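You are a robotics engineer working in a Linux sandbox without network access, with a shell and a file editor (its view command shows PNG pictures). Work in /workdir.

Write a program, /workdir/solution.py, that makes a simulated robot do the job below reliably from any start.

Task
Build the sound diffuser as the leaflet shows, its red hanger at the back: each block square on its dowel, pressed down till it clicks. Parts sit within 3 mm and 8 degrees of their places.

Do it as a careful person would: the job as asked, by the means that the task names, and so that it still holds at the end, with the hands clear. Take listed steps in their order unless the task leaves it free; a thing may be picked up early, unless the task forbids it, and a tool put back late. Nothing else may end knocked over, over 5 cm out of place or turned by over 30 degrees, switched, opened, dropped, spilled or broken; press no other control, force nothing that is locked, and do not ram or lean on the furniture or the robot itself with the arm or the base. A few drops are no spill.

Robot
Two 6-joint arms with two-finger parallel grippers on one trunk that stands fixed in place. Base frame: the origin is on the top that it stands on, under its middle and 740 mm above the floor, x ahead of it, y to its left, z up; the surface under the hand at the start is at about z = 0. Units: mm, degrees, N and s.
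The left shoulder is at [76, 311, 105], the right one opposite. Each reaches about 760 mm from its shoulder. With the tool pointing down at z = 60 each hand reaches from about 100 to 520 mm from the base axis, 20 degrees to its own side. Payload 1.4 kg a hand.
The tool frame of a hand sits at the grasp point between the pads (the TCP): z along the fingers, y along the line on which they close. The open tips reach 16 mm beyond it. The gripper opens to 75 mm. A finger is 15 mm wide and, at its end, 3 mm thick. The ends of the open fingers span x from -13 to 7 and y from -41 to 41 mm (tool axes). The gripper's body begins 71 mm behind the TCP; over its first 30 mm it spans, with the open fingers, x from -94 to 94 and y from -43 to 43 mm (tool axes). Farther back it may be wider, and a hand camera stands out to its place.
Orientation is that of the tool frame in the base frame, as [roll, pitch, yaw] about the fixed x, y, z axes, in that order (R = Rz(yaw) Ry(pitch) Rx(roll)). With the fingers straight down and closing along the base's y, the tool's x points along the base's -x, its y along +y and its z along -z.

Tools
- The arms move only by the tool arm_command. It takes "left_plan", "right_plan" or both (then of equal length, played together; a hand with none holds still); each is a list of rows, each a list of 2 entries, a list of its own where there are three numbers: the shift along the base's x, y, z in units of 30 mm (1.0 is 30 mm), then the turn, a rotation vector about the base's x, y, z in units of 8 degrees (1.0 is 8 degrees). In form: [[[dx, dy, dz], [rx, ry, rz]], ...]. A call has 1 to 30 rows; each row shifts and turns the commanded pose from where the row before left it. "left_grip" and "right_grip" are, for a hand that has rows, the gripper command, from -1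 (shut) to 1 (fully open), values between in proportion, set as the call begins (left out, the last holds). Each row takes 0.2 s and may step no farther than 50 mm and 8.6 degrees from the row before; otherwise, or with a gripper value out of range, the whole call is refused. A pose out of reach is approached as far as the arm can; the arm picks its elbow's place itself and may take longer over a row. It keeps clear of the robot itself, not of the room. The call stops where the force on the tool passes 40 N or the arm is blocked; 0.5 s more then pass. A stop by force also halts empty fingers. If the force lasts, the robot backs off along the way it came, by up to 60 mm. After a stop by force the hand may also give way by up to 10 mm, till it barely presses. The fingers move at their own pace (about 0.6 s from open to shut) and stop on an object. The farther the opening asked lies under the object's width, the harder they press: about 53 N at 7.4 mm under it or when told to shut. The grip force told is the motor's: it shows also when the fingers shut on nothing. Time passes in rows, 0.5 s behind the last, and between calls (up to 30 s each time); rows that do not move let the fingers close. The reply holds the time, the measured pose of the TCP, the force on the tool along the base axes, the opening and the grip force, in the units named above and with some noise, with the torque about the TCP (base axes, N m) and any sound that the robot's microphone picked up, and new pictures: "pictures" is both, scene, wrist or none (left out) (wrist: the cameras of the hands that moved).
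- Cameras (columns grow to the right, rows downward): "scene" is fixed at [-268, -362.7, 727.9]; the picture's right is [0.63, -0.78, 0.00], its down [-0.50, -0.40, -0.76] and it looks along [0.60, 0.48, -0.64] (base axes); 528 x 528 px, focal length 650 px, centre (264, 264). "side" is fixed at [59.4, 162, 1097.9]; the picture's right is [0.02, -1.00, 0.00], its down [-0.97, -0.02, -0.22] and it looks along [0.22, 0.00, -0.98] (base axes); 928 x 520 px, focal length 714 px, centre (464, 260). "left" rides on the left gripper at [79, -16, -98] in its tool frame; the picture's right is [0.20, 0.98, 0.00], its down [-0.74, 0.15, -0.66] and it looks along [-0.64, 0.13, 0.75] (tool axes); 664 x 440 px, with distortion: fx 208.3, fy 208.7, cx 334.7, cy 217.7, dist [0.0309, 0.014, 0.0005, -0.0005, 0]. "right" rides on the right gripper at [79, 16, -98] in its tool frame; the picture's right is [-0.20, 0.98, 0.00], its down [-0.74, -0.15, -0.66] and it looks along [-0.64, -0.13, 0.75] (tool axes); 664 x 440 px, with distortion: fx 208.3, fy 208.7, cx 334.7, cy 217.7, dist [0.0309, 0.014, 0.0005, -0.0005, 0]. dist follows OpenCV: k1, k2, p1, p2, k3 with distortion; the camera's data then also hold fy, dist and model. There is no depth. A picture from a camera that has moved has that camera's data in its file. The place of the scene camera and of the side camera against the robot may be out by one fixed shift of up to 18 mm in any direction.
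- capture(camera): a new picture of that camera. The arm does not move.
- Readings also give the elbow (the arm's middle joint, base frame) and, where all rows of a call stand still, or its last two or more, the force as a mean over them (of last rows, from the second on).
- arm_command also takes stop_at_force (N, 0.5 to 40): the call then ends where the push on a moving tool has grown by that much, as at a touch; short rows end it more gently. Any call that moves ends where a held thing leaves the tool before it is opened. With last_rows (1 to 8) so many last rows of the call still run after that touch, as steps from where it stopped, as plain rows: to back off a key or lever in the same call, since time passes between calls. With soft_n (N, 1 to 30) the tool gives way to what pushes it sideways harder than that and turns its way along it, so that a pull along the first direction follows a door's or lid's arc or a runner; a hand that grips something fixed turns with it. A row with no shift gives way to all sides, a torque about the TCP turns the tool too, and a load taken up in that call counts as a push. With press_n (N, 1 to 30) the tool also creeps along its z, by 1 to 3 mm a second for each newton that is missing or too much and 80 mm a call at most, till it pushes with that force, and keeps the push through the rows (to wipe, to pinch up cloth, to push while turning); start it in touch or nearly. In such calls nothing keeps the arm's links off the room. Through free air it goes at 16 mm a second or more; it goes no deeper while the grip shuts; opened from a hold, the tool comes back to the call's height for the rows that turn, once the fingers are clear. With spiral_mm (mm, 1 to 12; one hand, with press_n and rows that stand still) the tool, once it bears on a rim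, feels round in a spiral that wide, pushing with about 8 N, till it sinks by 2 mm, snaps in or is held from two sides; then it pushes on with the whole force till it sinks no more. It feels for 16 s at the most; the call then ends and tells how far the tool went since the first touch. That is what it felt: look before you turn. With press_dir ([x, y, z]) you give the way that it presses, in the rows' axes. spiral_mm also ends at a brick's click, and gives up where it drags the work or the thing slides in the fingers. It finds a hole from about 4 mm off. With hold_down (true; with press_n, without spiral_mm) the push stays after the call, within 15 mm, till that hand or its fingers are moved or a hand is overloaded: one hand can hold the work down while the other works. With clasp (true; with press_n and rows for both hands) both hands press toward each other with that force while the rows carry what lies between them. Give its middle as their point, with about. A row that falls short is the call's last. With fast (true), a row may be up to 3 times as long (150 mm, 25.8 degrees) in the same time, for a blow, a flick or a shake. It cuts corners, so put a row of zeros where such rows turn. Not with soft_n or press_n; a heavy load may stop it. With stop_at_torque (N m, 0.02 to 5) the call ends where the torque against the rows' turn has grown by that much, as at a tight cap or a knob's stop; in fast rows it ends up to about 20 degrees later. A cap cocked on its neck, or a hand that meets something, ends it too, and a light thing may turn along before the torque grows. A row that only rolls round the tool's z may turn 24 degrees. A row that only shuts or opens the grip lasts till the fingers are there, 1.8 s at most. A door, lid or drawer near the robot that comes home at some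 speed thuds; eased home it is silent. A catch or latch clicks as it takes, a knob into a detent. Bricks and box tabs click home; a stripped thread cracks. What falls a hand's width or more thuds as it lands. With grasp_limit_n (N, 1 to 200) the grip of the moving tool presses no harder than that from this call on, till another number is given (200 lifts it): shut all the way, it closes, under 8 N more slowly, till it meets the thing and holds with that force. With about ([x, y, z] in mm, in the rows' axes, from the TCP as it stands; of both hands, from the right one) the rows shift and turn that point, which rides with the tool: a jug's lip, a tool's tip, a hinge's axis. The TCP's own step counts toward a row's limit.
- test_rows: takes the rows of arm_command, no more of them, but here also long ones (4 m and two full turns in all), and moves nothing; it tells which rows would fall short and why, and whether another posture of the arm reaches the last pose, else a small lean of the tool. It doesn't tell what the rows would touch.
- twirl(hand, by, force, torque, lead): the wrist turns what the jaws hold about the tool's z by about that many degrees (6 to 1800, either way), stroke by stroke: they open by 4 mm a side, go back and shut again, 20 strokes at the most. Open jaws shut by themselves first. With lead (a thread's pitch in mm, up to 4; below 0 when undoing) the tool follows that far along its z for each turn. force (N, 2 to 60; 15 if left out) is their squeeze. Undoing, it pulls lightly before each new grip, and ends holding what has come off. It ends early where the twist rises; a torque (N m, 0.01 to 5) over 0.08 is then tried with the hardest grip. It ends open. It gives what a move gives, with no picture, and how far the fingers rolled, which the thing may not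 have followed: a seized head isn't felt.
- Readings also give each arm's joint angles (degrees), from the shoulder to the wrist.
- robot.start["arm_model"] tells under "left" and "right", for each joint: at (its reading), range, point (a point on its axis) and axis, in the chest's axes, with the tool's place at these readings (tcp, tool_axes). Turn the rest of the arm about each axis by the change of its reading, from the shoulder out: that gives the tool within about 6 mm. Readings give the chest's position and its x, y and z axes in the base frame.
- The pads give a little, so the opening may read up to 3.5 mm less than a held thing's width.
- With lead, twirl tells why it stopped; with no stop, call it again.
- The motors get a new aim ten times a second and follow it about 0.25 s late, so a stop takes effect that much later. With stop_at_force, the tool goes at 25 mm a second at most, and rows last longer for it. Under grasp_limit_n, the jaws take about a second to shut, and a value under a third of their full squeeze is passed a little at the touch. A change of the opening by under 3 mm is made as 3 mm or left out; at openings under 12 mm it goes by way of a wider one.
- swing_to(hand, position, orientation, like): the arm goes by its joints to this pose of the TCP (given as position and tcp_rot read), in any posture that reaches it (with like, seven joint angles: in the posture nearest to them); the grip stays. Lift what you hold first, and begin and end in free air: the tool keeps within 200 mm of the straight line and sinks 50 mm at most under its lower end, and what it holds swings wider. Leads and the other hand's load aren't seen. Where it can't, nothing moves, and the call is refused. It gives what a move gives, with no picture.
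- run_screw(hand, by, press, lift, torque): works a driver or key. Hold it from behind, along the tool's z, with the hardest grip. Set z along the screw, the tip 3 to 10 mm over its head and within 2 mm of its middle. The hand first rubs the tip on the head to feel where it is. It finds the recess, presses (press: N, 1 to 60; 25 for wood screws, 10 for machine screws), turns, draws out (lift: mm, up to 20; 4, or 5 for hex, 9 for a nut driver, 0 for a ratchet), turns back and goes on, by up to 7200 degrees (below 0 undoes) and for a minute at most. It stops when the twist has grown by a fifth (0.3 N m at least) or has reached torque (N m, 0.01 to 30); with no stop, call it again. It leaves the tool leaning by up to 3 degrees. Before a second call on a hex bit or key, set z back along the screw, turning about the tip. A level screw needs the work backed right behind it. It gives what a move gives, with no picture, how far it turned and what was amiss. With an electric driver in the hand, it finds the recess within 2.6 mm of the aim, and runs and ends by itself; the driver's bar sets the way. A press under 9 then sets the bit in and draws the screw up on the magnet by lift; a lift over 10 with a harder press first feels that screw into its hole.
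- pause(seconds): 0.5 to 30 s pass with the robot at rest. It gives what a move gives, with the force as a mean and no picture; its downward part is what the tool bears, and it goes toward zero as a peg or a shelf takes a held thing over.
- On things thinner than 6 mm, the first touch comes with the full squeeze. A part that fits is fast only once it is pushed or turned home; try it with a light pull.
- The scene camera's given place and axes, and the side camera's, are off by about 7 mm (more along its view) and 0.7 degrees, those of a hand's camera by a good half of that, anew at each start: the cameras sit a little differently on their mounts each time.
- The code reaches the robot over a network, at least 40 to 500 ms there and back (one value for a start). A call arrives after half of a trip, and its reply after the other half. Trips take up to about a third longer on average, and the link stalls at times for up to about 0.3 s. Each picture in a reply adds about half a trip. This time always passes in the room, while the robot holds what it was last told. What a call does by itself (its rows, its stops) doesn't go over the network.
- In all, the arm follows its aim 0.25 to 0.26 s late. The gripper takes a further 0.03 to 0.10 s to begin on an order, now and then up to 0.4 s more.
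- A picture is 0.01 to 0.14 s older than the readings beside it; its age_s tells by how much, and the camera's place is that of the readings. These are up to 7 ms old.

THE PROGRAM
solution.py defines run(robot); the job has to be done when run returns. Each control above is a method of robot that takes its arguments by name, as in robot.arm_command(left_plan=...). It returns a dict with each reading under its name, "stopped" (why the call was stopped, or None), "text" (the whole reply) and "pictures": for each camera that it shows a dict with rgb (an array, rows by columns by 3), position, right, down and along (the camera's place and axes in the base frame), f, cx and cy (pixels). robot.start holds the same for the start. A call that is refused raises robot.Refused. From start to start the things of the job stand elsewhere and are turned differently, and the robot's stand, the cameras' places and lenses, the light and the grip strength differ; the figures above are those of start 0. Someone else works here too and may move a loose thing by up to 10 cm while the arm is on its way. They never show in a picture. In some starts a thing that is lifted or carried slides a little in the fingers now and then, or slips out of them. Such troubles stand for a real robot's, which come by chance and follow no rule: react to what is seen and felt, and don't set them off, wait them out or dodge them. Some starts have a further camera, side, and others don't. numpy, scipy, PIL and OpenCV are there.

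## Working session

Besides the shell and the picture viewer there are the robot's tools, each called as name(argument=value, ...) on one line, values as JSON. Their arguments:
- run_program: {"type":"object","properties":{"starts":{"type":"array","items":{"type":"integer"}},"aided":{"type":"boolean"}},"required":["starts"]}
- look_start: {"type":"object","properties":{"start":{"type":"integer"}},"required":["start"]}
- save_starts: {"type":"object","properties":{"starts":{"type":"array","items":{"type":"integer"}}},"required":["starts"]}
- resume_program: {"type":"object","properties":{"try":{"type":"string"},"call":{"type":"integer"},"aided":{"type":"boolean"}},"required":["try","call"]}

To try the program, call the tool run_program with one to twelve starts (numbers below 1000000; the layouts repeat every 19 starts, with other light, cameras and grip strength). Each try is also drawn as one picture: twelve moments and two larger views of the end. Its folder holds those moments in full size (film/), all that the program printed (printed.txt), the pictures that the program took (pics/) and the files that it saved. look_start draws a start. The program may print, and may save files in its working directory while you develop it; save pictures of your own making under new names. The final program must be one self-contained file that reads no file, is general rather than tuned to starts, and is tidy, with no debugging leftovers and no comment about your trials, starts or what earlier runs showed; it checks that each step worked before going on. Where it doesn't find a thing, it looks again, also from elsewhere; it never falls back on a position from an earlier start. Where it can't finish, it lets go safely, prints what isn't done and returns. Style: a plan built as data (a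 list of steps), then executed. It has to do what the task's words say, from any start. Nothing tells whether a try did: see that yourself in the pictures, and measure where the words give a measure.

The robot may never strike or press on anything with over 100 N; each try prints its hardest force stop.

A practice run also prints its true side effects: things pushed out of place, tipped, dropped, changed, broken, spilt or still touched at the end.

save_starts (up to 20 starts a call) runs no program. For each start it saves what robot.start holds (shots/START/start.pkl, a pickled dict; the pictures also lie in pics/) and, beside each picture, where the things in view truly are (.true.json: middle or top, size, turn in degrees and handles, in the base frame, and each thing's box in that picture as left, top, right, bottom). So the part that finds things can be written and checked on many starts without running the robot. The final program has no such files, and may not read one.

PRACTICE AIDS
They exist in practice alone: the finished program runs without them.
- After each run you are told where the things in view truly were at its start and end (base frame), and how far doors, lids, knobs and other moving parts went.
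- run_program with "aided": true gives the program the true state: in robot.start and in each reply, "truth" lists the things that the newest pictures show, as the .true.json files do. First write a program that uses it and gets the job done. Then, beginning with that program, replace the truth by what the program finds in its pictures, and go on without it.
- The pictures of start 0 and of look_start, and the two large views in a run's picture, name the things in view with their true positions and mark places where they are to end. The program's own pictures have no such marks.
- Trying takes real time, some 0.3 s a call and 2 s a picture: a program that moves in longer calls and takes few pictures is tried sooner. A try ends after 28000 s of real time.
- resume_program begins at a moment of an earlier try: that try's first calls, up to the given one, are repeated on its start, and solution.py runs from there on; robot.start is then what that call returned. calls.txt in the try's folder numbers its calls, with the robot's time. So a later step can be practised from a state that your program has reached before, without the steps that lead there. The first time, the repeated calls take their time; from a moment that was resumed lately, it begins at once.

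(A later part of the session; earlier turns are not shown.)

View /workdir/tmp/a.png

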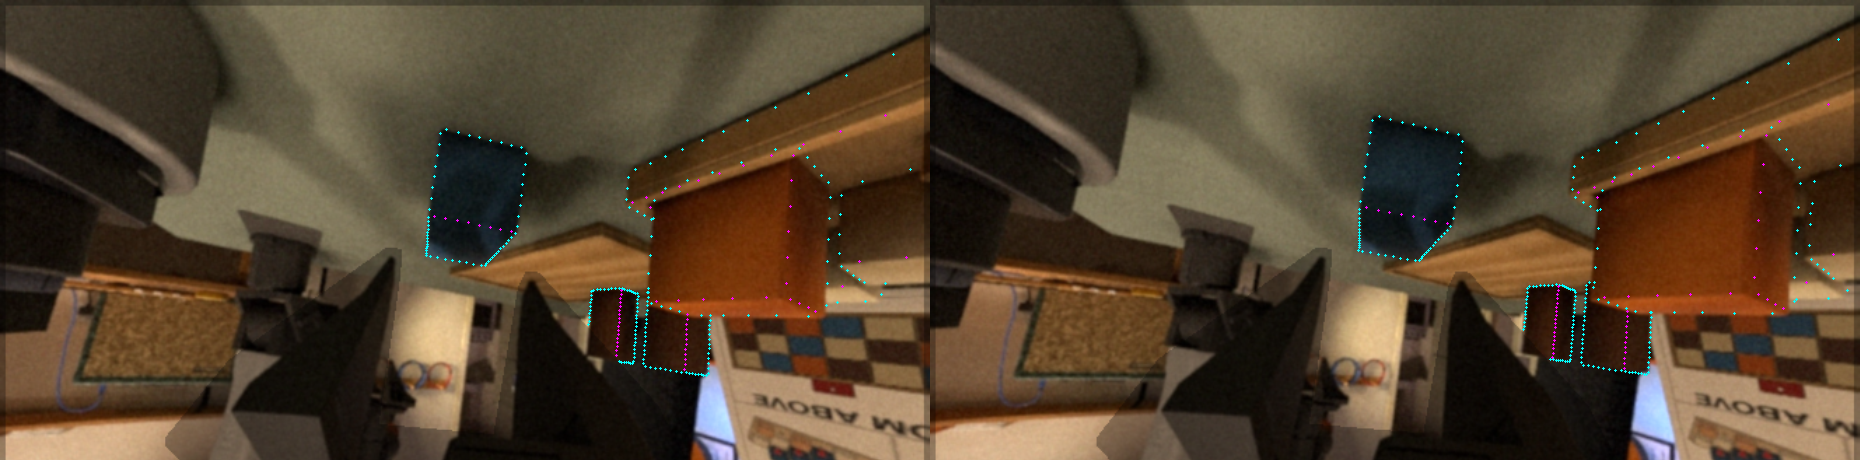

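```bash
cd /workdir; ls; wc -l src/*.py; cat src/1_geometry.py src/2_pictures.py
```

```text
__pycache__
base.py
brief.sh
build.py
core.py
dev.sh
devlog.py
devrun.py
devwrap.py
dv.py
fitall.py
fr.py
inhand.py
kin.py
mkworld.py
mont.py
odd.sh
pics
replay.py
runs
shades.py
shots
show.py
sim.py
solution.py
src
start0
sv.py
t1.py
t10.py
t11.py
t12.py
t13.py
t14.py
t15.py
t16.py
t17.py
t18.py
t19.py
t2.py
t20.py
t21.py
t22.py
t23.py
t24.py
t25.py
t26.py
t27.py
t28.py
t29.py
t3.py
t30.py
t31.py
t32.py
t33.py
t34.py
t35.py
t36.py
t37.py
t38.py
t39.py
t4.py
t40.py
t41.py
t42.py
t5.py
t6.py
t7.py
t8.py
t9.py
tmp
truth.py
vis0.py
zoom.py
  187 src/1_geometry.py
  325 src/2_pictures.py
  373 src/3_world.py
  118 src/4_blocks.py
  165 src/5_arm.py
  110 src/6_room.py
  206 src/7_plan.py
  487 src/8_builder.py
 1971 total
"""Builds the sound diffuser: turns the panel's hanger to the back, then sets the blocks on their
dowels in the leaflet's order.

The hands' cameras do all the seeing. One filter fits the outlines of the panel and the blocks to
each picture and so learns both where the things are and how far each arm is from its readings.
Lengths are in mm, angles in degrees, poses are 4 x 4 matrices in the base frame.
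"""
import itertools
from functools import lru_cache

import cv2
import numpy as np
from scipy.ndimage import gaussian_filter1d, maximum_filter1d
from scipy.spatial.transform import Rotation

# ---------------------------------------------------------------------------------- the product

HEIGHT = {"cream": 30.0, "orange": 50.0, "blue": 70.0, "brown": 90.0}
WIDTH = 40.0
LEAFLET = (  # seen from above, the hanger beyond the first row
    ("blue", "cream", "brown", "orange", "blue", "cream"),
    ("orange", "brown", "cream", "blue", "cream", "brown"),
    ("brown", "cream", "blue", "orange", "brown", "orange"),
)
HEADING = -90.0  # of the panel's rows when its hanger is at the back
PITCH = 42.0
PANEL_HALF = np.array([133.0, 70.0])  # its own axes: x along the rows, y toward the hanger
UNDERSIDE, FLOOR, RIM_TOP, DOWEL_TOP = 4.4, 14.0, 20.0, 27.6
RIM_WIDTH, DOWEL_RADIUS = 5.85, 3.7
HANGER = np.array([[-21.6, 70.0, 4.0], [21.6, 97.6, 6.0]])
SLOTS = tuple(itertools.product(range(3), range(6)))


def slot_place(slot):
    return np.array([(slot[1] - 2.5) * PITCH, (1 - slot[0]) * PITCH, 0.0])


# ------------------------------------------------------------------------------------- geometry

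X, Y, Z = np.eye(3)
CORNERS = np.array(list(itertools.product((-1.0, 1.0), repeat=3)))


def rigid(p=(0, 0, 0), R=np.eye(3)):
    p, R = np.asarray(p, float), np.asarray(R, float)
    T = np.zeros(np.broadcast_shapes(p.shape[:-1], R.shape[:-2]) + (4, 4))
    T[..., :3, :3], T[..., :3, 3], T[..., 3, 3] = R, p, 1
    return T


def spin(axis, angle):
    """Rotation about the x (0), y (1) or z (2) axis."""
    a = np.radians(np.asarray(angle, float))
    i, j = (axis + 1) % 3, (axis + 2) % 3
    R = np.zeros(a.shape + (3, 3))
    R[..., axis, axis] = 1
    R[..., i, i] = R[..., j, j] = np.cos(a)
    R[..., j, i], R[..., i, j] = np.sin(a), -np.sin(a)
    return R


def turn(vector):
    return Rotation.from_rotvec(vector, degrees=True).as_matrix()


def rotvec(R):
    return Rotation.from_matrix(R).as_rotvec(degrees=True)


def flip(M):
    return np.swapaxes(M, -1, -2)


def inv(T):
    R = flip(T[..., :3, :3])
    return rigid(-(R @ T[..., :3, 3, None])[..., 0], R)


def apply(T, points):
    return points @ flip(T[..., :3, :3]) + (T[..., None, :3, 3] if T.ndim > 2 else T[:3, 3])


def about(twist, centre):
    """The motion that turns by twist[3:] about centre and shifts by twist[:3]."""
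    R = turn(twist[..., 3:])
    return rigid(centre - R @ centre + twist[..., :3], R)


def norm(v):
    return np.linalg.norm(v, axis=-1)


def gap(A, B):
    """The shift and turn that lead from pose A to pose B."""
    return np.concatenate([B[..., :3, 3] - A[..., :3, 3], rotvec(B[..., :3, :3] @ flip(A[..., :3, :3]))], -1)


def heading(T):
    return np.degrees(np.arctan2(T[1, 0], T[0, 0]))


def wrap(angle, period=360):
    return (angle + period / 2) % period - period / 2


def box_distance(points, pose, half):
    """Signed distance of points from a box."""
    d = np.abs((points - pose[:3, 3]) @ pose[:3, :3]) - half
    return norm(np.maximum(d, 0)) + np.minimum(d.max(-1), 0)


# ------------------------------------------------------------------------------------- the arms

HANDS = ("left", "right")
SIDE = {"left": 1, "right": -1}
BASE = {hand: np.array([60.0, 300.0 * SIDE[hand], 105.0]) for hand in HANDS}
LINKS = np.array([[0, 0, 0], [20, 0, 0], [0, 0, 264], [245, 0, 60], [74, 0, 0], [0, 0, 0.0]])
AXES = (2, 1, 1, 1, 2, 0)
FLANGE = rigid((166.3, 0, -44), spin(1, 90))
LIMITS = np.array([[-96, 96], [-88, 118], [-68, 85], [-88, 88], [-88, 88], [-118, 118.0]])
MOUNT = {"left": rigid((78.7, -16.1, -98), turn((-34.3, -28.0, 74.7))),
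         "right": rigid((78.7, 16.3, -98), turn((-29.5, -36.2, 96.8)))}
OPEN = 75.0
PAD = np.array([1.0, 0.0, 10.0])  # the middle of the grip, in the tool's frame


def tool_pose(p, yaw=0.0, tilt=0.0, roll=0.0):
    """Fingers down, closing across the direction yaw and pointing that way by tilt."""
    return rigid(p, spin(2, yaw) @ spin(1, 180 - np.asarray(tilt, float)) @ spin(0, roll))


def frames(hand, q):
    """The frames of the six joints and of the tool."""
    T, chain = rigid(BASE[hand]), []
    for i, axis in enumerate(AXES):
        T = T @ rigid(LINKS[i], spin(axis, q[..., i]))
        chain.append(T)
    return chain + [T @ FLANGE]


def fk(hand, q):
    return frames(hand, q)[-1]


def ik(hand, T):
    """Joint angles for tool poses, elbow up; NaN out of reach."""
    F = T @ inv(FLANGE)
    w = F[..., :3, 3] - BASE[hand]
    swing = np.arctan2(w[..., 1], w[..., 0])
    R = spin(2, -np.degrees(swing)) @ F[..., :3, :3]
    pitch = np.arctan2(-R[..., 2, 0], R[..., 0, 0])
    upper, fore, wrist = norm(LINKS[2:5])
    r = norm(w[..., :2]) - LINKS[1, 0] - wrist * np.cos(pitch)
    z = w[..., 2] + wrist * np.sin(pitch)
    d = np.hypot(r, z)
    with np.errstate(invalid="ignore"):
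        shoulder = np.arctan2(r, z) - np.arccos((upper ** 2 + d ** 2 - fore ** 2) / (2 * upper * d))
        elbow = np.arccos((d ** 2 - upper ** 2 - fore ** 2) / (2 * upper * fore))
    elbow = elbow - np.arctan2(LINKS[3, 0], LINKS[3, 2])
    return np.degrees(np.stack([swing, shoulder, elbow, pitch - shoulder - elbow,
                                np.arcsin(np.clip(R[..., 1, 0], -1, 1)),
                                np.arctan2(-R[..., 1, 2], R[..., 1, 1])], -1))


def slack(q):
    """How far the joints are from their ends."""
    return np.nan_to_num(np.minimum(q - LIMITS[:, 0], LIMITS[:, 1] - q).min(-1), nan=-99.0)


def joint_twists(hand, q, centre):
    """Shift of centre and turn of the tool for one degree of each joint (6 x 6)."""
    chain = frames(hand, q)
    axes = np.array([T[:3, axis] for T, axis in zip(chain, AXES)])
    points = np.array([T[:3, 3] for T in chain[:6]])
    return np.hstack([np.radians(np.cross(axes, centre - points)), axes]).T


def finger_points(width):
    """Points on both fingers (2 x n x 3): triangular plates that thicken toward the hand."""
    points = []
    for z, far, thick in ((16, -2, 3), (9, -9, 4.5), (2, -16, 6.5), (-6, -24, 10), (-16, -34, 15),
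                          (-28, -48, 21), (-40, -67, 27), (-50, -92, 31), (-70, -92, 31)):
        for x in np.linspace(8, far, 2 + int((8 - far) / 14)):
            points += [(x, width / 2, z), (x, width / 2 + thick, z)]
    return np.array([points, points]) * np.array([[[1, 1, 1]], [[1, -1, 1]]])


# ------------------------------------------------------------------------------------- pictures

# Each material's shades as Gaussians over log green, log red/green and log green/blue, taken
# against the table top: weight, mean, and the upper triangle of the inverse covariance's root.
SHADES = (
#SHADES
)
MATERIALS = tuple(dict.fromkeys(shade[0] for shade in SHADES))


def tones(rgb):
    r, g, b = cv2.split(np.log(cv2.GaussianBlur(rgb.astype(np.float32), (0, 0), 0.8) + 2))
    return np.dstack([g, r - g, g - b])


def table_tone(tone, before=None):
    """The tone of the lit table top, the least red of the bright and nearly grey things in view."""
    t = tone[:260:3, ::3].reshape(-1, 3)
    t = t[(t[:, 0] > 3.6) & (t[:, 1] > -0.25) & (t[:, 1] < 0.22) & (t[:, 2] > 0.02) & (t[:, 2] < 0.5)]
    if before is not None:
        t = t[(abs(t[:, 1] - before[1]) < 0.07) & (abs(t[:, 0] - before[0]) < 0.7)]
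        if len(t) < 1500:
            return before
    t = t[abs(t[:, 1] - np.percentile(t[:, 1], 25)) < 0.04]
    return np.median(t[t[:, 0] >= np.median(t[:, 0])], axis=0)


def classify(tone):
    """For each material, how likely each pixel shows it."""
    odds = {name: 0 for name in MATERIALS}
    for name, weight, mean, root in SHADES:
        U = np.zeros((3, 3), np.float32)
        U[np.triu_indices(3)] = root
        d = cv2.transform(tone, np.c_[U, -U @ np.float32(mean)])
        odds[name] = odds[name] + weight * U.diagonal().prod() * (1 + cv2.transform(d * d, np.ones((1, 3))) / 8) ** -5.5
    total = sum(odds.values()) + 0.002
    return {name: (value / total).astype(np.float32) for name, value in odds.items()}


def sample(image, pixels):
    """The image's values at any array of pixel positions; 0 outside it."""
    flat = pixels.reshape(-1, 2)
    grid = np.zeros((len(flat) // 1000 + 1, 1000, 2), np.float32)
    grid.reshape(-1, 2)[:len(flat)] = flat
    values = cv2.remap(image, grid, None, cv2.INTER_LINEAR)
    return values.reshape((-1,) + image.shape[2:])[:len(flat)].reshape(pixels.shape[:-1] + image.shape[2:])


class View:
    """A picture from a hand's camera, with the joint readings and opening that go with it."""

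    def __init__(self, picture, hand, q, width, white):
        self.hand, self.q, self.width = hand, q, width
        self.focal = np.float32([picture["f"], picture["fy"]])
        self.centre = np.float32([picture["cx"], picture["cy"]])
        self.lens = [float(k) for k in picture["dist"]]
        self.image = cv2.GaussianBlur(picture["rgb"].astype(np.float32), (0, 0), 0.6)
        tone = tones(picture["rgb"])
        self.white = table_tone(tone, white)
        self.shows = classify(tone - self.white)
        self.pose = self.clear = None
        self.blurs = {}

    def place(self, tool, mount):
        """Sets the camera's pose and masks out the gripper."""
        self.pose = tool @ mount
        mask = np.zeros(self.image.shape[:2], np.uint8)
        body = np.array([[x, y, z] for x in (12, -90) for y in (-50, 50) for z in (-66, -135)], float)
        for part in (*finger_points(self.width), body):
            fill(mask, self.pixels(apply(inv(mount), part)))
        mask[[0, -1]] = mask[:, [0, -1]] = 1
        self.clear = 1 - cv2.dilate(mask, np.ones((7, 7), np.uint8)).astype(np.float32)

    def pixels(self, points):
        """Where points given in the camera's frame show."""
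        k1, k2, p1, p2, k3 = self.lens
        depth = np.maximum(points[..., 2], 1)
        x, y = points[..., 0] / depth, points[..., 1] / depth
        r = np.minimum(x * x + y * y, 6)
        bent = np.stack([x * k + 2 * p1 * x * y + p2 * (r + 2 * x * x),
                         y * k + p1 * (r + 2 * y * y) + 2 * p2 * x * y], -1)
        return np.clip(bent * self.focal + self.centre, -3000, 3000)

    def project(self, points):
        return self.pixels((points - self.pose[:3, 3]) @ self.pose[:3, :3])

    def sees(self, points):
        return sample(self.clear, self.project(points)) > 0.99

    def blurred(self, material, sigma):
        key = material, 2 ** round(np.log2(max(sigma, 1)))
        if key not in self.blurs:
            self.blurs[key] = cv2.GaussianBlur(self.shows[material], (0, 0), key[1])
        return self.blurs[key]


def fill(mask, pixels):
    cv2.fillConvexPoly(mask, cv2.convexHull(np.round(pixels).astype(np.int32)), 1)


# Edges are rows of: a point, the normals of the two faces that meet there, material, kind.
SOLID, BRIGHT = 0, 1  # the edge of a box; the border of a lit patch within the same material


def edge_rows(points, first, second, material, kind=SOLID):
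    rows = np.zeros((len(points), 11))
    rows[:, :3], rows[:, 3:6], rows[:, 6:9], rows[:, 9:] = points, first, second, (MATERIALS.index(material), kind)
    return rows


def box_edges(half, material, spacing):
    rows = []
    for along, s, t in itertools.product(range(3), (-1, 1), (-1, 1)):
        d, first, second = np.roll(np.eye(3), -along, axis=0) * [[1], [s], [t]]
        count = max(2, round(2 * half[along] / spacing))
        steps = ((np.arange(count) + 0.5) / count * 2 - 1)[:, None]
        rows.append(edge_rows((first + second + d * steps) * half, first, second, material))
    return np.vstack(rows)


def moved_edges(T, edges):
    R = T[:3, :3]
    return np.hstack([apply(T, edges[:, :3]), edges[:, 3:6] @ R.T, edges[:, 6:9] @ R.T, edges[:, 9:]])


def block_half(colour):
    return np.array([WIDTH, WIDTH, HEIGHT[colour]]) / 2


@lru_cache(None)
def block_edges(colour, spacing=5.0):
    return box_edges(block_half(colour), colour, spacing)


@lru_cache(None)
def panel_edges():
    board = np.r_[PANEL_HALF, (RIM_TOP - UNDERSIDE) / 2]
    inner = box_edges(board - (RIM_WIDTH, RIM_WIDTH, 0), "wood", 6.0)
    inner = inner[inner[:, 2] > board[2] - 0.1]
    inner[:, 3:9] *= (-1, -1, 1, -1, -1, 1)
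    inner[:, 10] = BRIGHT
    rows = [moved_edges(rigid(Z * (RIM_TOP - board[2])), np.vstack([box_edges(board, "wood", 6.0), inner]))]
    hanger = moved_edges(rigid(HANGER.mean(0)), box_edges((HANGER[1] - HANGER[0]) / 2, "red", 12.0))
    rows.append(hanger[hanger[:, 1] > HANGER[0, 1] + 1])
    ring = spin(2, np.arange(0, 360, 36)) @ X
    for slot in SLOTS:
        rows.append(edge_rows(slot_place(slot) + ring * DOWEL_RADIUS + Z * DOWEL_TOP, ring, Z, "wood", BRIGHT))
    return np.vstack(rows)


def hidden(points, eye, boxes):
    """Which points lie behind one of the boxes."""
    result = np.zeros(len(points), bool)
    for pose, half in boxes:
        start = (points - pose[:3, 3]) @ pose[:3, :3]
        ray = (eye - points) @ pose[:3, :3] + 1e-9
        a, b = (half - 0.3 - start) / ray, (0.3 - half - start) / ray
        enter, leave = np.minimum(a, b).max(1), np.maximum(a, b).min(1)
        result |= (enter < leave) & (leave > 0) & (enter < 1)
    return result


def visible_edges(view, edges, boxes):
    """The edge points that the view shows, and which of them lie on an outline."""
    sight = view.pose[:3, 3] - edges[:, :3]
    sight /= norm(sight)[:, None]
    first, second = (sight * edges[:, 3:6]).sum(1), (sight * edges[:, 6:9]).sum(1)
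    keep = (np.maximum(first, second) > 0) & view.sees(edges[:, :3])
    outline = (first * second < 0) & (edges[:, 10] == SOLID)
    keep &= outline | (np.minimum(first, second) > 0.15)
    keep[keep] = ~hidden(edges[keep, :3], view.pose[:3, 3], boxes)
    return edges[keep], outline[keep]


def match_edges(view, edges, outline, reach):
    """Searches across each edge point; gives the pixel offset, its gradient in space, and the match's worth."""
    points, out = edges[:, :3], edges[:, 3:6] + edges[:, 6:9]
    here = view.project(points)
    slope = np.stack([view.project(points + axis * 0.1) - here for axis in (X, Y, Z)], -1) * 10
    along = (slope @ np.cross(edges[:, 3:6], edges[:, 6:9])[..., None])[..., 0]
    along /= norm(along)[:, None] + 1e-9
    across = along[:, ::-1] * (1, -1)
    gradient = (across[:, None] @ slope)[:, 0]
    bright = edges[:, 10] == BRIGHT
    sign = np.sign((gradient * np.where(bright[:, None], edges[:, 3:6] + edges[:, 6:9] - Z, out)).sum(1))[:, None]
    across, gradient = across * sign, gradient * sign
    steps = np.arange(-reach - 2.5, reach + 2.6, 0.5)
    line = here[:, None] + across[:, None] * steps[:, None]
    colour = sum(sample(view.image, line + along[:, None] * k) for k in (-1.2, 0, 1.2)) / 3
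    own = np.zeros(line.shape[:2], np.float32)
    for index in np.unique(edges[:, 9]).astype(int):
        rows = edges[:, 9] == index
        own[rows] = sample(view.shows[MATERIALS[index]], line[rows])
    change = colour[:, 5:-3] - colour[:, 3:-5]
    level = colour[:, 4:-4] + 8
    light = change.mean(-1)
    hue = norm(change - level * (light / level.mean(-1))[..., None])
    strength = np.where(bright[:, None], np.maximum(-light, 0), np.hypot(light, 2 * hue))
    inside, outside = own[:, :-8], own[:, 8:]
    either = np.where(edges[:, 9, None] == MATERIALS.index("cream"), 0.5, 0.05)  # its shaded sides look like wood
    fitting = np.where(outline[:, None], inside * (1.15 - outside), inside * outside + either * (inside + outside))
    contrast = strength / level.mean(-1)
    worth = (fitting * contrast ** 2 / (contrast ** 2 + 0.06 ** 2))[:, 1:-1]
    before, peak, after = strength[:, :-2], strength[:, 1:-1], strength[:, 2:]
    worth = worth * (peak >= before) * (peak > after)
    offset = steps[5:-5] + 0.25 * (before - after) / np.minimum(before - 2 * peak + after, -1e-6)
    best = np.arange(len(edges)), np.argmax(worth * np.exp(-(steps[5:-5] / reach) ** 2), 1)
    worth = np.minimum(worth[best], 1)
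    return np.where(worth > 0, offset[best], 0), gradient, worth


def outline_contrast(view, edges, motions, depth):
    """For each motion of an outline, how well it parts its material from the rest."""
    total = np.zeros(len(motions))
    to_camera = (inv(view.pose) @ motions).astype(np.float32)
    scale = view.focal[0] / np.median(norm(edges[:, :3] - view.pose[:3, 3]))
    for index in np.unique(edges[:, 9]).astype(int):
        rows = edges[edges[:, 9] == index].astype(np.float32)
        out = (rows[:, 3:6] + rows[:, 6:9]) * depth
        inner, outer = (view.pixels(apply(to_camera, rows[:, :3] + s * out)) for s in (-1, 1))
        shows = view.blurred(MATERIALS[index], 0.5 * depth * scale)
        total += ((sample(shows, inner) - sample(shows, outer) - 0.2) * sample(view.clear, inner)
                  * sample(view.clear, outer)).sum(1)
    return total


def seek(outlines, centre, covariance, rng, tries=300):
    """The twist about centre that lays outlines (pairs of view and edges) best on their pictures."""
    root = np.linalg.cholesky(covariance + 1e-6 * np.eye(6))
    points = np.vstack([edges[:, :3] for _, edges in outlines])
    spread = np.sqrt(np.trace(covariance[:3, :3]) / 3) + np.radians(
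        np.sqrt(np.trace(covariance[3:, 3:]) / 3)) * np.median(norm(points - centre))
    mean, shape = np.zeros(6), np.eye(6)
    for _ in range(int(np.clip(4 + 2.2 * np.log2(spread), 4, 14))):
        draws = mean + rng.normal(size=(tries, 6)) @ np.linalg.cholesky(shape).T
        draws[0] = mean
        motions = about(draws @ root.T, centre)
        depth = np.clip(spread * 0.8, 2, 10)
        score = sum(outline_contrast(view, edges[::1 + len(edges) // 250], motions, depth) for view, edges in outlines)
        best = draws[np.argsort(0.15 * norm(draws) ** 2 - score)[:tries // 12]]
        mean, shape = best.mean(0), 0.35 * shape + 0.65 * np.cov(best.T)
        spread *= 0.75
    return root @ mean


FACE = np.stack([*np.meshgrid(*[np.arange(-14.0, 15)] * 2), np.zeros((29, 29))], -1)


def hole_size(eyes, face, boxes):
    """For cameras at eyes, how many pixels wide a hole in this end face (z outward) would look."""
    sight = eyes - face[:3, 3]
    size = 1700 * sight @ face[:3, 2] / norm(sight) ** 2
    for point in apply(face, FACE[4::20, 4::20].reshape(-1, 3)):
        size[hidden(np.tile(point, (len(eyes), 1)), eyes, boxes)] = 0
    return size


def hole_evidence(view, face, colour, boxes):
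    """Above 0 if the end face shows the dark spot of a hole, below 0 if it is plain."""
    size, points = hole_size(view.pose[None, :3, 3], face, boxes)[0], apply(face, FACE)
    if size < 1.4 or not view.sees(points[4:-4, 4:-4]).all():
        return 0.0
    pixels, ring = view.project(points), norm(FACE) > 7
    if sample(view.shows[colour], pixels)[ring].mean() < 0.8:
        return 0.0
    patch = np.log(sample(view.image, pixels).sum(-1) + 6)
    x, y = FACE[..., 0], FACE[..., 1]
    shading = np.stack([x ** 0, x, y, x * x, x * y, y * y], -1)
    dark = cv2.GaussianBlur(shading @ np.linalg.lstsq(shading[ring], patch[ring], rcond=None)[0] - patch, (0, 0), 1.5)
    grain = dark[ring].std()
    evidence = np.clip((dark[norm(FACE) <= 2.5].max() - 0.1 - grain) / (0.03 + grain), -3, 4)
    return evidence * min(size / (2 if evidence > 0 else 4), 1) ** 2


def end_faces(pose, colour):
    """The frames of a block's bottom and top, z outward."""
    return pose @ rigid(np.outer((-1, 1), Z) * HEIGHT[colour] / 2, spin(0, (180, 0)))


def slide_seen(view, mount, pose, colour):
    """Checks a held block's corners along a line between the fingers; gives its new pose if it has slid."""
    eye, angles = mount[:3, 3], np.arange(-70, -2, 0.2)
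    rays = (eye + 130 * spin(1, angles)[:, :, 2])[:, None] + np.outer(np.linspace(-9, 9, 19) - 0.75 * eye[1], Y)
    pixels = view.pixels(apply(inv(mount), rays))
    tone = np.log(sample(view.image, pixels).mean(1) + 8)
    step = norm(gaussian_filter1d(tone, 1.5, 0, 1) - gaussian_filter1d(tone, 6, 0, 1))
    inside = 0.16 * np.cumsum(sample(view.shows[colour], pixels).mean(1) - 0.45)
    corners = apply(pose, CORNERS * block_half(colour))
    corners = corners[corners[:, 1].argsort()[4:]] - PAD

    def best(centre, reach, count, blur, usual):
        slides = centre + np.stack(np.meshgrid(*[np.linspace(-1, 1, count)] * 3), -1).reshape(-1, 3) * reach
        points = corners @ flip(spin(1, slides[:, 2])) + PAD - eye
        x, z = points[..., 0] + slides[:, :1], points[..., 2] + slides[:, 1:2]
        order = np.arctan2(x, z).argsort(1)
        seen, far = (np.take_along_axis(v, order, 1).T for v in (np.degrees(np.arctan2(x, z)), np.hypot(x, z)))
        crease = np.where(far[1] < far[2], seen[1], seen[2])
        shown = (np.minimum(far[1], far[2]) < (far[0] + far[3]) / 2) & (crease > seen[0] + 1) & (crease < seen[3] - 1)
        sharp = np.minimum(np.log1p((maximum_filter1d(step, blur) / 0.012) ** 2), 4)
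        score = (np.interp(seen[0], angles, sharp - inside) + np.interp(seen[3], angles, sharp + inside)
                 + np.where(shown, np.minimum(np.interp(crease, angles, sharp), 2.5), 1) - 0.5 * norm(slides / usual) ** 2)
        return score.max(), slides[score.argmax()]

    steady, _ = best(0, (3, 3, 1.5), 21, 1, (1, 1, 0.5))
    slid, (x, z, angle) = best(best(0, (20, 20, 40), 41, 7, (8, 8, 16))[1], (3, 3, 4), 25, 1, (8, 8, 16))
    return about(np.array([x, 0, z, 0, angle, 0]), PAD) @ pose if slid > steady + 3 else None


def finger_tips(views):
    """Pixels of the two open fingertips: what stays dark through all these views."""
    grey = np.percentile([view.image[140:260, 220:460].mean(-1) for view in views], 80, axis=0)
    tips = []
    for u, v in views[0].pixels(apply(inv(MOUNT[views[0].hand]), FINGER_TIPS)) - (220, 140):
        left, top = max(int(u) - 18, 0), max(int(v) - 18, 0)
        patch = cv2.resize(grey[top:int(v) + 26, left:int(u) + 18], None, fx=4, fy=4)
        dark = patch < (np.percentile(patch, 4) + np.median(patch[:50])) / 2
        count, labels, stats, _ = cv2.connectedComponentsWithStats(dark.astype(np.uint8))
        if count < 2:
            return None
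        rows, columns = np.nonzero(labels == 1 + stats[1:, cv2.CC_STAT_AREA].argmax())
        tips.append((np.array([columns[rows < rows.min() + 6].mean(), rows.min()]) - 1.5) / 4 + (left + 220, top + 140))
    return np.array(tips)
```

```bash
cd /workdir; cat src/3_world.py
```

```text
# ------------------------------------------------------------------------------- what is where

FINGER_TIPS = np.array([[7.0, 38.8, 16.0], [7.0, -38.8, 16.0]])
WORK_AREA = np.array([[110.0, -470.0], [560.0, 790.0]])
ARM_DOUBT = [1.5, 1.5, 1.5, 2.5, 2.5, 3.0] + [3.0] * 3 + [0.4] * 3  # joint offsets, camera mount
PLAY = [0.15, 0.12, 0.15, 0.2, 0.2, 0.2]  # what changes in the joints from one pose to the next


class Thing:
    """The panel or a block. A block's z runs from its hole to its top."""

    def __init__(self, colour, index):
        self.colour, self.span = colour, slice(index, index + 6)
        self.pose = None  # in the base frame; in the tool's frame while a hand holds it
        self.hand = self.slot = None
        self.home = False  # pressed down on its dowel
        self.sure = 0.0  # the evidence that the hole is at -z
        self.last = None  # where it was when it got lost
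        self.alarms = 0  # how often a look has cast doubt on its place
        self.misses = 0  # how often it has failed to go onto a dowel
        self.askew = False  # its place between the fingers is known only roughly


def lever(point, axes, centre):
    """Turns a twist about point, given in axes, into a twist about centre in the base frame."""
    M = np.kron(np.eye(2), axes)
    M[:3, 3:] = np.radians(np.cross(axes.T, centre - point)).T
    return M


class World:
    """A Kalman filter over the arms' errors and the poses of the panel and the blocks."""

    def __init__(self):
        self.panel = Thing("wood", 36)
        colours = [colour for row in LEAFLET for colour in row]
        self.blocks = [Thing(colour, 42 + 6 * i) for i, colour in enumerate(colours)]
        self.arm = {hand: 18 * i for i, hand in enumerate(HANDS)}
        self.errors = {hand: np.zeros(18) for hand in HANDS}
        self.cov = np.diag(np.square((ARM_DOUBT + PLAY) * 2 + [1.0] * 114))
        self.rng = np.random.default_rng(0)

    def offset(self, hand):
        return self.errors[hand][:6] + self.errors[hand][12:]

    def tool(self, hand, q):
        return fk(hand, q + self.offset(hand))

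    def mount(self, hand):
        return about(self.errors[hand][6:12], MOUNT[hand][:3, 3]) @ MOUNT[hand]

    def place_view(self, view):
        view.place(self.tool(view.hand, view.q), self.mount(view.hand))

    def loose(self):
        return [b for b in self.blocks if b.pose is not None and b.slot is None and b.hand is None]

    def missing(self):
        return [b for b in self.blocks if b.pose is None and b.slot is None]

    def lost(self):
        return [t for t in [self.panel] + self.blocks if t.pose is None and t.slot is None and t.last is not None]

    def held(self, hand):
        return next((b for b in self.blocks if b.hand == hand), None)

    def seated(self):
        return {b.slot: b for b in self.blocks if b.slot is not None}

    def seat(self, slot):
        """A block's pose on the panel, in the panel's frame."""
        return rigid(slot_place(slot) + Z * (FLOOR + HEIGHT[LEAFLET[slot[0]][slot[1]]] / 2))

    def located(self, thing, view):
        return self.tool(view.hand, view.q) @ thing.pose if thing.hand else thing.pose

    def block_pose(self, block, view):
        """Where a block is while the view is taken; None if that isn't known."""
        if block.slot is not None:
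            return None if self.panel.pose is None else self.panel.pose @ self.seat(block.slot)
        return self.located(block, view) if block.hand in (None, view.hand) else None

    def panel_boxes(self, pose):
        return [(pose @ rigid(Z * (FLOOR + UNDERSIDE) / 2), np.r_[PANEL_HALF, (FLOOR - UNDERSIDE) / 2])] + [
            (pose @ self.seat(slot), block_half(b.colour)) for slot, b in self.seated().items()]

    def boxes(self, view):
        """All that may hide something from the view."""
        boxes = [] if self.panel.pose is None else self.panel_boxes(self.panel.pose)
        blocks = self.loose() + [b for b in self.blocks if b.hand == view.hand]
        return boxes + [(self.located(b, view), block_half(b.colour)) for b in blocks]

    def shape(self, thing):
        if thing is not self.panel:
            return block_edges(thing.colour)
        return np.vstack([panel_edges()] + [moved_edges(self.seat(slot), block_edges(b.colour, 8.0))
                                            for slot, b in self.seated().items()])

    def shown(self, view, thing):
        edges = moved_edges(self.located(thing, view), self.shape(thing))
        return visible_edges(view, edges, self.boxes(view))

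    def reset(self, thing, pose, doubt):
        """Gives a thing a new pose that owes nothing to earlier pictures."""
        thing.pose = pose
        self.restart(thing.span, doubt)

    def lose(self, thing, where):
        thing.pose = thing.hand = thing.slot = None
        thing.last = where * (1, 1, 0)

    def restart(self, span, doubt):
        self.cov[span], self.cov[:, span] = 0, 0
        self.cov[span, span] = np.diag(np.square(doubt))

    def loosen(self, thing, doubt):
        self.cov[thing.span, thing.span] += np.diag(np.square(doubt))

    def forget_play(self, hand):
        self.errors[hand][12:] = 0
        self.restart(slice(self.arm[hand] + 12, self.arm[hand] + 18), PLAY)

    def shift(self, step):
        for hand, start in self.arm.items():
            self.errors[hand] += step[start:start + 18]
        for thing in [self.panel] + self.blocks:
            if thing.pose is not None:
                thing.pose = about(step[thing.span], thing.pose[:3, 3]) @ thing.pose

    def sensitivity(self, view, thing, centre):
        """How the thing (None: the room) twists about centre, against the camera, with each unknown."""
        S, start = np.zeros((6, len(self.cov))), self.arm[view.hand]
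        axes = self.tool(view.hand, view.q)[:3, :3]
        S[:, start + 6:start + 12] = -lever(view.pose[:3, 3], axes, centre)
        if thing is not None:
            S[:, thing.span] = lever(self.located(thing, view)[:3, 3], axes if thing.hand else np.eye(3), centre)
        if thing is None or not thing.hand:
            joints = joint_twists(view.hand, view.q + self.offset(view.hand), centre)
            S[:, start:start + 6] = S[:, start + 12:start + 18] = -joints
        return S

    def constrain(self, H, residual, sigma):
        gain = self.cov @ H.T @ np.linalg.inv(H @ self.cov @ H.T + np.diag(np.square(sigma)))
        self.shift(gain @ residual)
        self.cov = self.cov - gain @ H @ self.cov

    def learn_mount(self, views):
        """Ties the camera's place on the hand to where it sees the fingertips."""
        view, seen = views[0], finger_tips(views)

        def tips(error):
            mount = about(error, MOUNT[view.hand][:3, 3]) @ MOUNT[view.hand]
            return view.pixels(apply(inv(mount), FINGER_TIPS)).ravel()

        error, start = self.errors[view.hand][6:12], self.arm[view.hand] + 6
        if seen is None or abs(norm(seen[0] - seen[1]) / norm(np.subtract(*tips(error).reshape(2, 2))) - 1) > 0.12:
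            return
        H = np.zeros((4, len(self.cov)))
        H[:, start:start + 6] = np.transpose([tips(error + e) - tips(error) for e in np.eye(6)])
        self.constrain(H, seen.ravel() - tips(error), [0.8] * 4)

    def coarse_step(self, view, things, whose):
        """A wide search for the twist of things, ascribed to one of them or (None) to the camera."""
        self.place_view(view)
        edges = [e[outline] for e, outline in (self.shown(view, thing) for thing in things)]
        if sum(map(len, edges)) < 12:
            return np.zeros(len(self.cov))
        edges = np.vstack(edges)
        centre = np.median(edges[:, :3], axis=0)
        S = self.sensitivity(view, whose, centre)
        spread = S @ self.cov @ S.T + 1e-3 * np.eye(6)
        step = self.cov @ S.T @ np.linalg.solve(spread, seek([(view, edges)], centre, 2 * spread, self.rng))
        self.shift(step)
        return step

    def absorb(self, view, things, sought=()):
        """Fits things to the view and takes in what it tells; the sought ones may be farther off."""
        self.forget_play(view.hand)
        step = np.zeros(len(self.cov))
        steady = [t for t in things if t not in sought and not t.hand]
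        if steady:
            step += self.coarse_step(view, steady, None)
        for thing in sought:
            step += self.coarse_step(view, [thing], thing)
        for reach in (4.0, 3.0, 2.0, 2.0):
            self.place_view(view)
            A, b = np.zeros_like(self.cov), np.zeros(len(step))
            for thing in things:
                edges, outline = self.shown(view, thing)
                if len(edges) < 6:
                    continue
                offset, gradient, worth = match_edges(view, edges, outline, reach)
                centre = edges[:, :3].mean(0)
                J = np.hstack([gradient, np.radians(np.cross(edges[:, :3] - centre, gradient))])
                weight = worth / (1 + (offset * 3 / reach) ** 2) / np.maximum(1, 0.8 * norm(gradient)) ** 2
                S = self.sensitivity(view, thing, centre)
                A += S.T @ (J.T * weight) @ J @ S
                b += S.T @ (J.T * weight) @ offset
            posterior = np.linalg.solve(np.eye(len(step)) + self.cov @ A, self.cov)
            better = posterior @ (b + A @ step)
            self.shift(better - step)
            step = better
        self.cov = (posterior + posterior.T) / 2
        self.place_view(view)

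    def agreement(self, view, thing):
        """How many points of the thing's outline the view should show, and the share that it does."""
        edges, outline = self.shown(view, thing)
        if outline.sum() < 6:
            return 0, 0.0
        offset, _, worth = match_edges(view, edges[outline], outline[outline], 2.0)
        return int(outline.sum()), float(np.mean((abs(offset) < 1.3) & (worth > 0.08)))

    def distance(self, view, thing):
        return norm(self.located(thing, view)[:3, 3] - view.pose[:3, 3])

    def contradicted(self, view, thing):
        count, share = self.agreement(view, thing)
        near = self.distance(view, thing) < (400 if thing is self.panel else 300)
        return near and count >= 12 and share < 0.55

    def observe(self, view, sought=()):
        """Takes in a view. Gives the things that it doesn't show where they were, nor near by."""
        self.place_view(view)
        blocks, load = [b for b in self.loose() if self.distance(view, b) < 450], self.held(view.hand)
        if load:
            slid = slide_seen(view, self.mount(view.hand), load.pose, load.colour)
            if slid is not None:
                load.pose, load.askew = slid, True
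            self.loosen(load, [0.4, 0, 0.4, 0, 0.3, 0])
            blocks += [load] * (not load.askew)
        things = blocks + [self.panel] * (self.panel.pose is not None)
        before = self.state()
        self.absorb(view, things, sought)
        odd = [thing for thing in things if thing is not load and self.contradicted(view, thing)]
        if odd:
            self.restore(before)
            self.absorb(view, [t for t in things if t not in odd], [t for t in sought if t not in odd])
        gone = [thing for thing in odd if not self.refit(view, thing)]
        for block in blocks:
            if block not in gone:
                self.read_hole(view, block)
        return gone

    def refit(self, view, thing):
        """Seeks a thing that has shifted a little."""
        before, best = self.state(), (0.7, None)
        for scale in (0.3, 1, 1):
            self.loosen(thing, scale * np.array((10, 10, 0, 0, 0, 10)))
            (count, share), state = self.trial(view, thing)
            self.restore(before)
            if count >= 10 and share > best[0]:
                best = share, state
            if best[0] > 0.85:
                break
        self.restore(best[1] or before)
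        self.place_view(view)
        return best[1] is not None

    def read_hole(self, view, block):
        """Weighs which end of the block has the hole, and turns its frame round if it is the other."""
        bottom, top = (hole_evidence(view, face, block.colour, self.boxes(view))
                       for face in end_faces(self.located(block, view), block.colour))
        block.sure = min(block.sure + bottom - top, 6.0)
        if block.sure < 0:
            block.pose, block.sure = block.pose @ rigid(R=spin(0, 180)), -block.sure

    def colour_seen(self, view, block):
        """The share of a block's upper face that shows its colour; 1 if that is out of sight."""
        pose, half = self.block_pose(block, view), block_half(block.colour)
        up = np.eye(3)[abs(pose[2, :3]).argmax()]
        inside = np.stack(np.meshgrid(*[np.linspace(-0.7, 0.7, 4)] * 3), -1).reshape(-1, 3)
        points = apply(pose, (inside * (1 - up) + up * np.sign(pose[2, :3])) * half)
        points = points[view.sees(points) & ~hidden(points, view.pose[:3, 3], self.boxes(view))]
        return sample(view.shows[block.colour], view.project(points)).mean() if len(points) > 32 else 1.0

    def panel_guesses(self, views, count=4):
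        """Poses at which the views show a board of the panel's size with a red hanger."""
        cell = 4.0
        xs, ys = (np.arange(low - 150, high + 150, cell) for low, high in WORK_AREA.T)
        grid = np.stack([*np.meshgrid(xs, ys), np.full((len(ys), len(xs)), FLOOR)], -1)
        pixels = [view.project(grid) for view in views]
        seen = [sample(view.clear, p) * np.exp(-(norm(grid - view.pose[:3, 3]) / 330) ** 4) for view, p in zip(views, pixels)]
        top = {m: (sum(sample(v.shows[m], p) * s for v, p, s in zip(views, pixels, seen))
                   / (sum(seen) + 0.02)).astype(np.float32) for m in MATERIALS}
        solid = top["wood"] + bool(self.seated()) * sum(top[colour] for colour in HEIGHT)
        offsets = np.stack(np.meshgrid(*[np.arange(-44, 45) * cell] * 2), -1)
        scores = []
        yaws = np.arange(0, 360, 6)
        for yaw in yaws:
            local = offsets @ spin(2, yaw)[:2, :2]
            edge = (abs(local) - PANEL_HALF).max(-1)
            hanger = (abs(local - HANGER.mean(0)[:2]) < (34, 22)).all(-1)
            parts = ((solid - top["table"], edge < -4), (top["table"] - solid, (edge > 6) & (edge < 24)),
                     (2 * top["red"], hanger))
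            scores.append(sum(cv2.filter2D(image, -1, (part / part.sum()).astype(np.float32)) for image, part in parts))
        scores, guesses = np.array(scores), []
        for _ in range(count):
            k, j, i = np.unravel_index(scores.argmax(), scores.shape)
            guesses.append(rigid((xs[i], ys[j], 0), spin(2, yaws[k])))
            scores[abs(wrap(yaws - yaws[k])) < 30, max(j - 10, 0):j + 11, max(i - 10, 0):i + 11] = -9
        return guesses

    def trial(self, view, thing):
        """Tries to fit the thing to the view; gives its agreement and the state that would result."""
        before = self.state()
        self.absorb(view, [thing], [thing])
        result = self.agreement(view, thing), self.state()
        self.restore(before)
        return result

    def state(self):
        things = [self.panel] + self.blocks
        return self.cov.copy(), {hand: e.copy() for hand, e in self.errors.items()}, [t.pose for t in things]

    def restore(self, state):
        self.cov, self.errors = state[0].copy(), {hand: e.copy() for hand, e in state[1].items()}
        for thing, pose in zip([self.panel] + self.blocks, state[2]):
            thing.pose = pose

    def lock_on(self, views, tries=3):
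        """The best fit of the panel among the views nearest to it, as its worth and its state."""
        def size(view):
            self.place_view(view)
            edges, outline = self.shown(view, self.panel)
            return (1 / norm(edges[outline, :3] - view.pose[:3, 3])).sum()

        results = [self.trial(view, self.panel) for view in sorted(views, key=size, reverse=True)[:tries]]
        return max(((share * min(count / 80, 1), state) for (count, share), state in results), key=lambda r: r[0])

    def find_panel(self, views):
        for view in views:
            self.place_view(view)
        results = []
        for guess in self.panel_guesses(views):
            self.reset(self.panel, guess, [12, 12, 0.1, 0.03, 0.03, 4])
            worth, state = self.lock_on(views, 2)
            before = self.state()
            self.restore(state)
            results.append((worth * min(1, 0.4 + self.hanger_seen(views)), state))
            self.restore(before)
            if results[-1][0] > 0.75:
                break
        worth, state = max(results, key=lambda r: r[0])
        if worth < 0.55:
            self.panel.pose = None
            return False
        self.restore(state)
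        return True

    def hanger_seen(self, views):
        """The share of red where the hanger should show; 1 if it is nowhere in sight."""
        points = apply(self.panel.pose, HANGER.mean(0) + np.array([[x, y, 2] for x in (-13, 13) for y in (0, 7)]))
        shares = []
        for view in views:
            self.place_view(view)
            if (view.sees(points) & ~hidden(points, view.pose[:3, 3], self.boxes(view))).all():
                shares.append(sample(view.shows["red"], view.project(points)).mean())
        return max(shares, default=1.0)

    def calibrate(self, views):
        """Learns an arm's errors from its views of the panel, the nearest first."""
        worth, state = self.lock_on(views)
        if worth < 0.5:
            return False
        self.restore(state)
        for view in sorted(views, key=lambda v: norm(v.pose[:2, 3] - self.panel.pose[:2, 3])):
            (count, share), state = self.trial(view, self.panel)
            if count > 40 and share > 0.6:
                self.restore(state)
        return True
```

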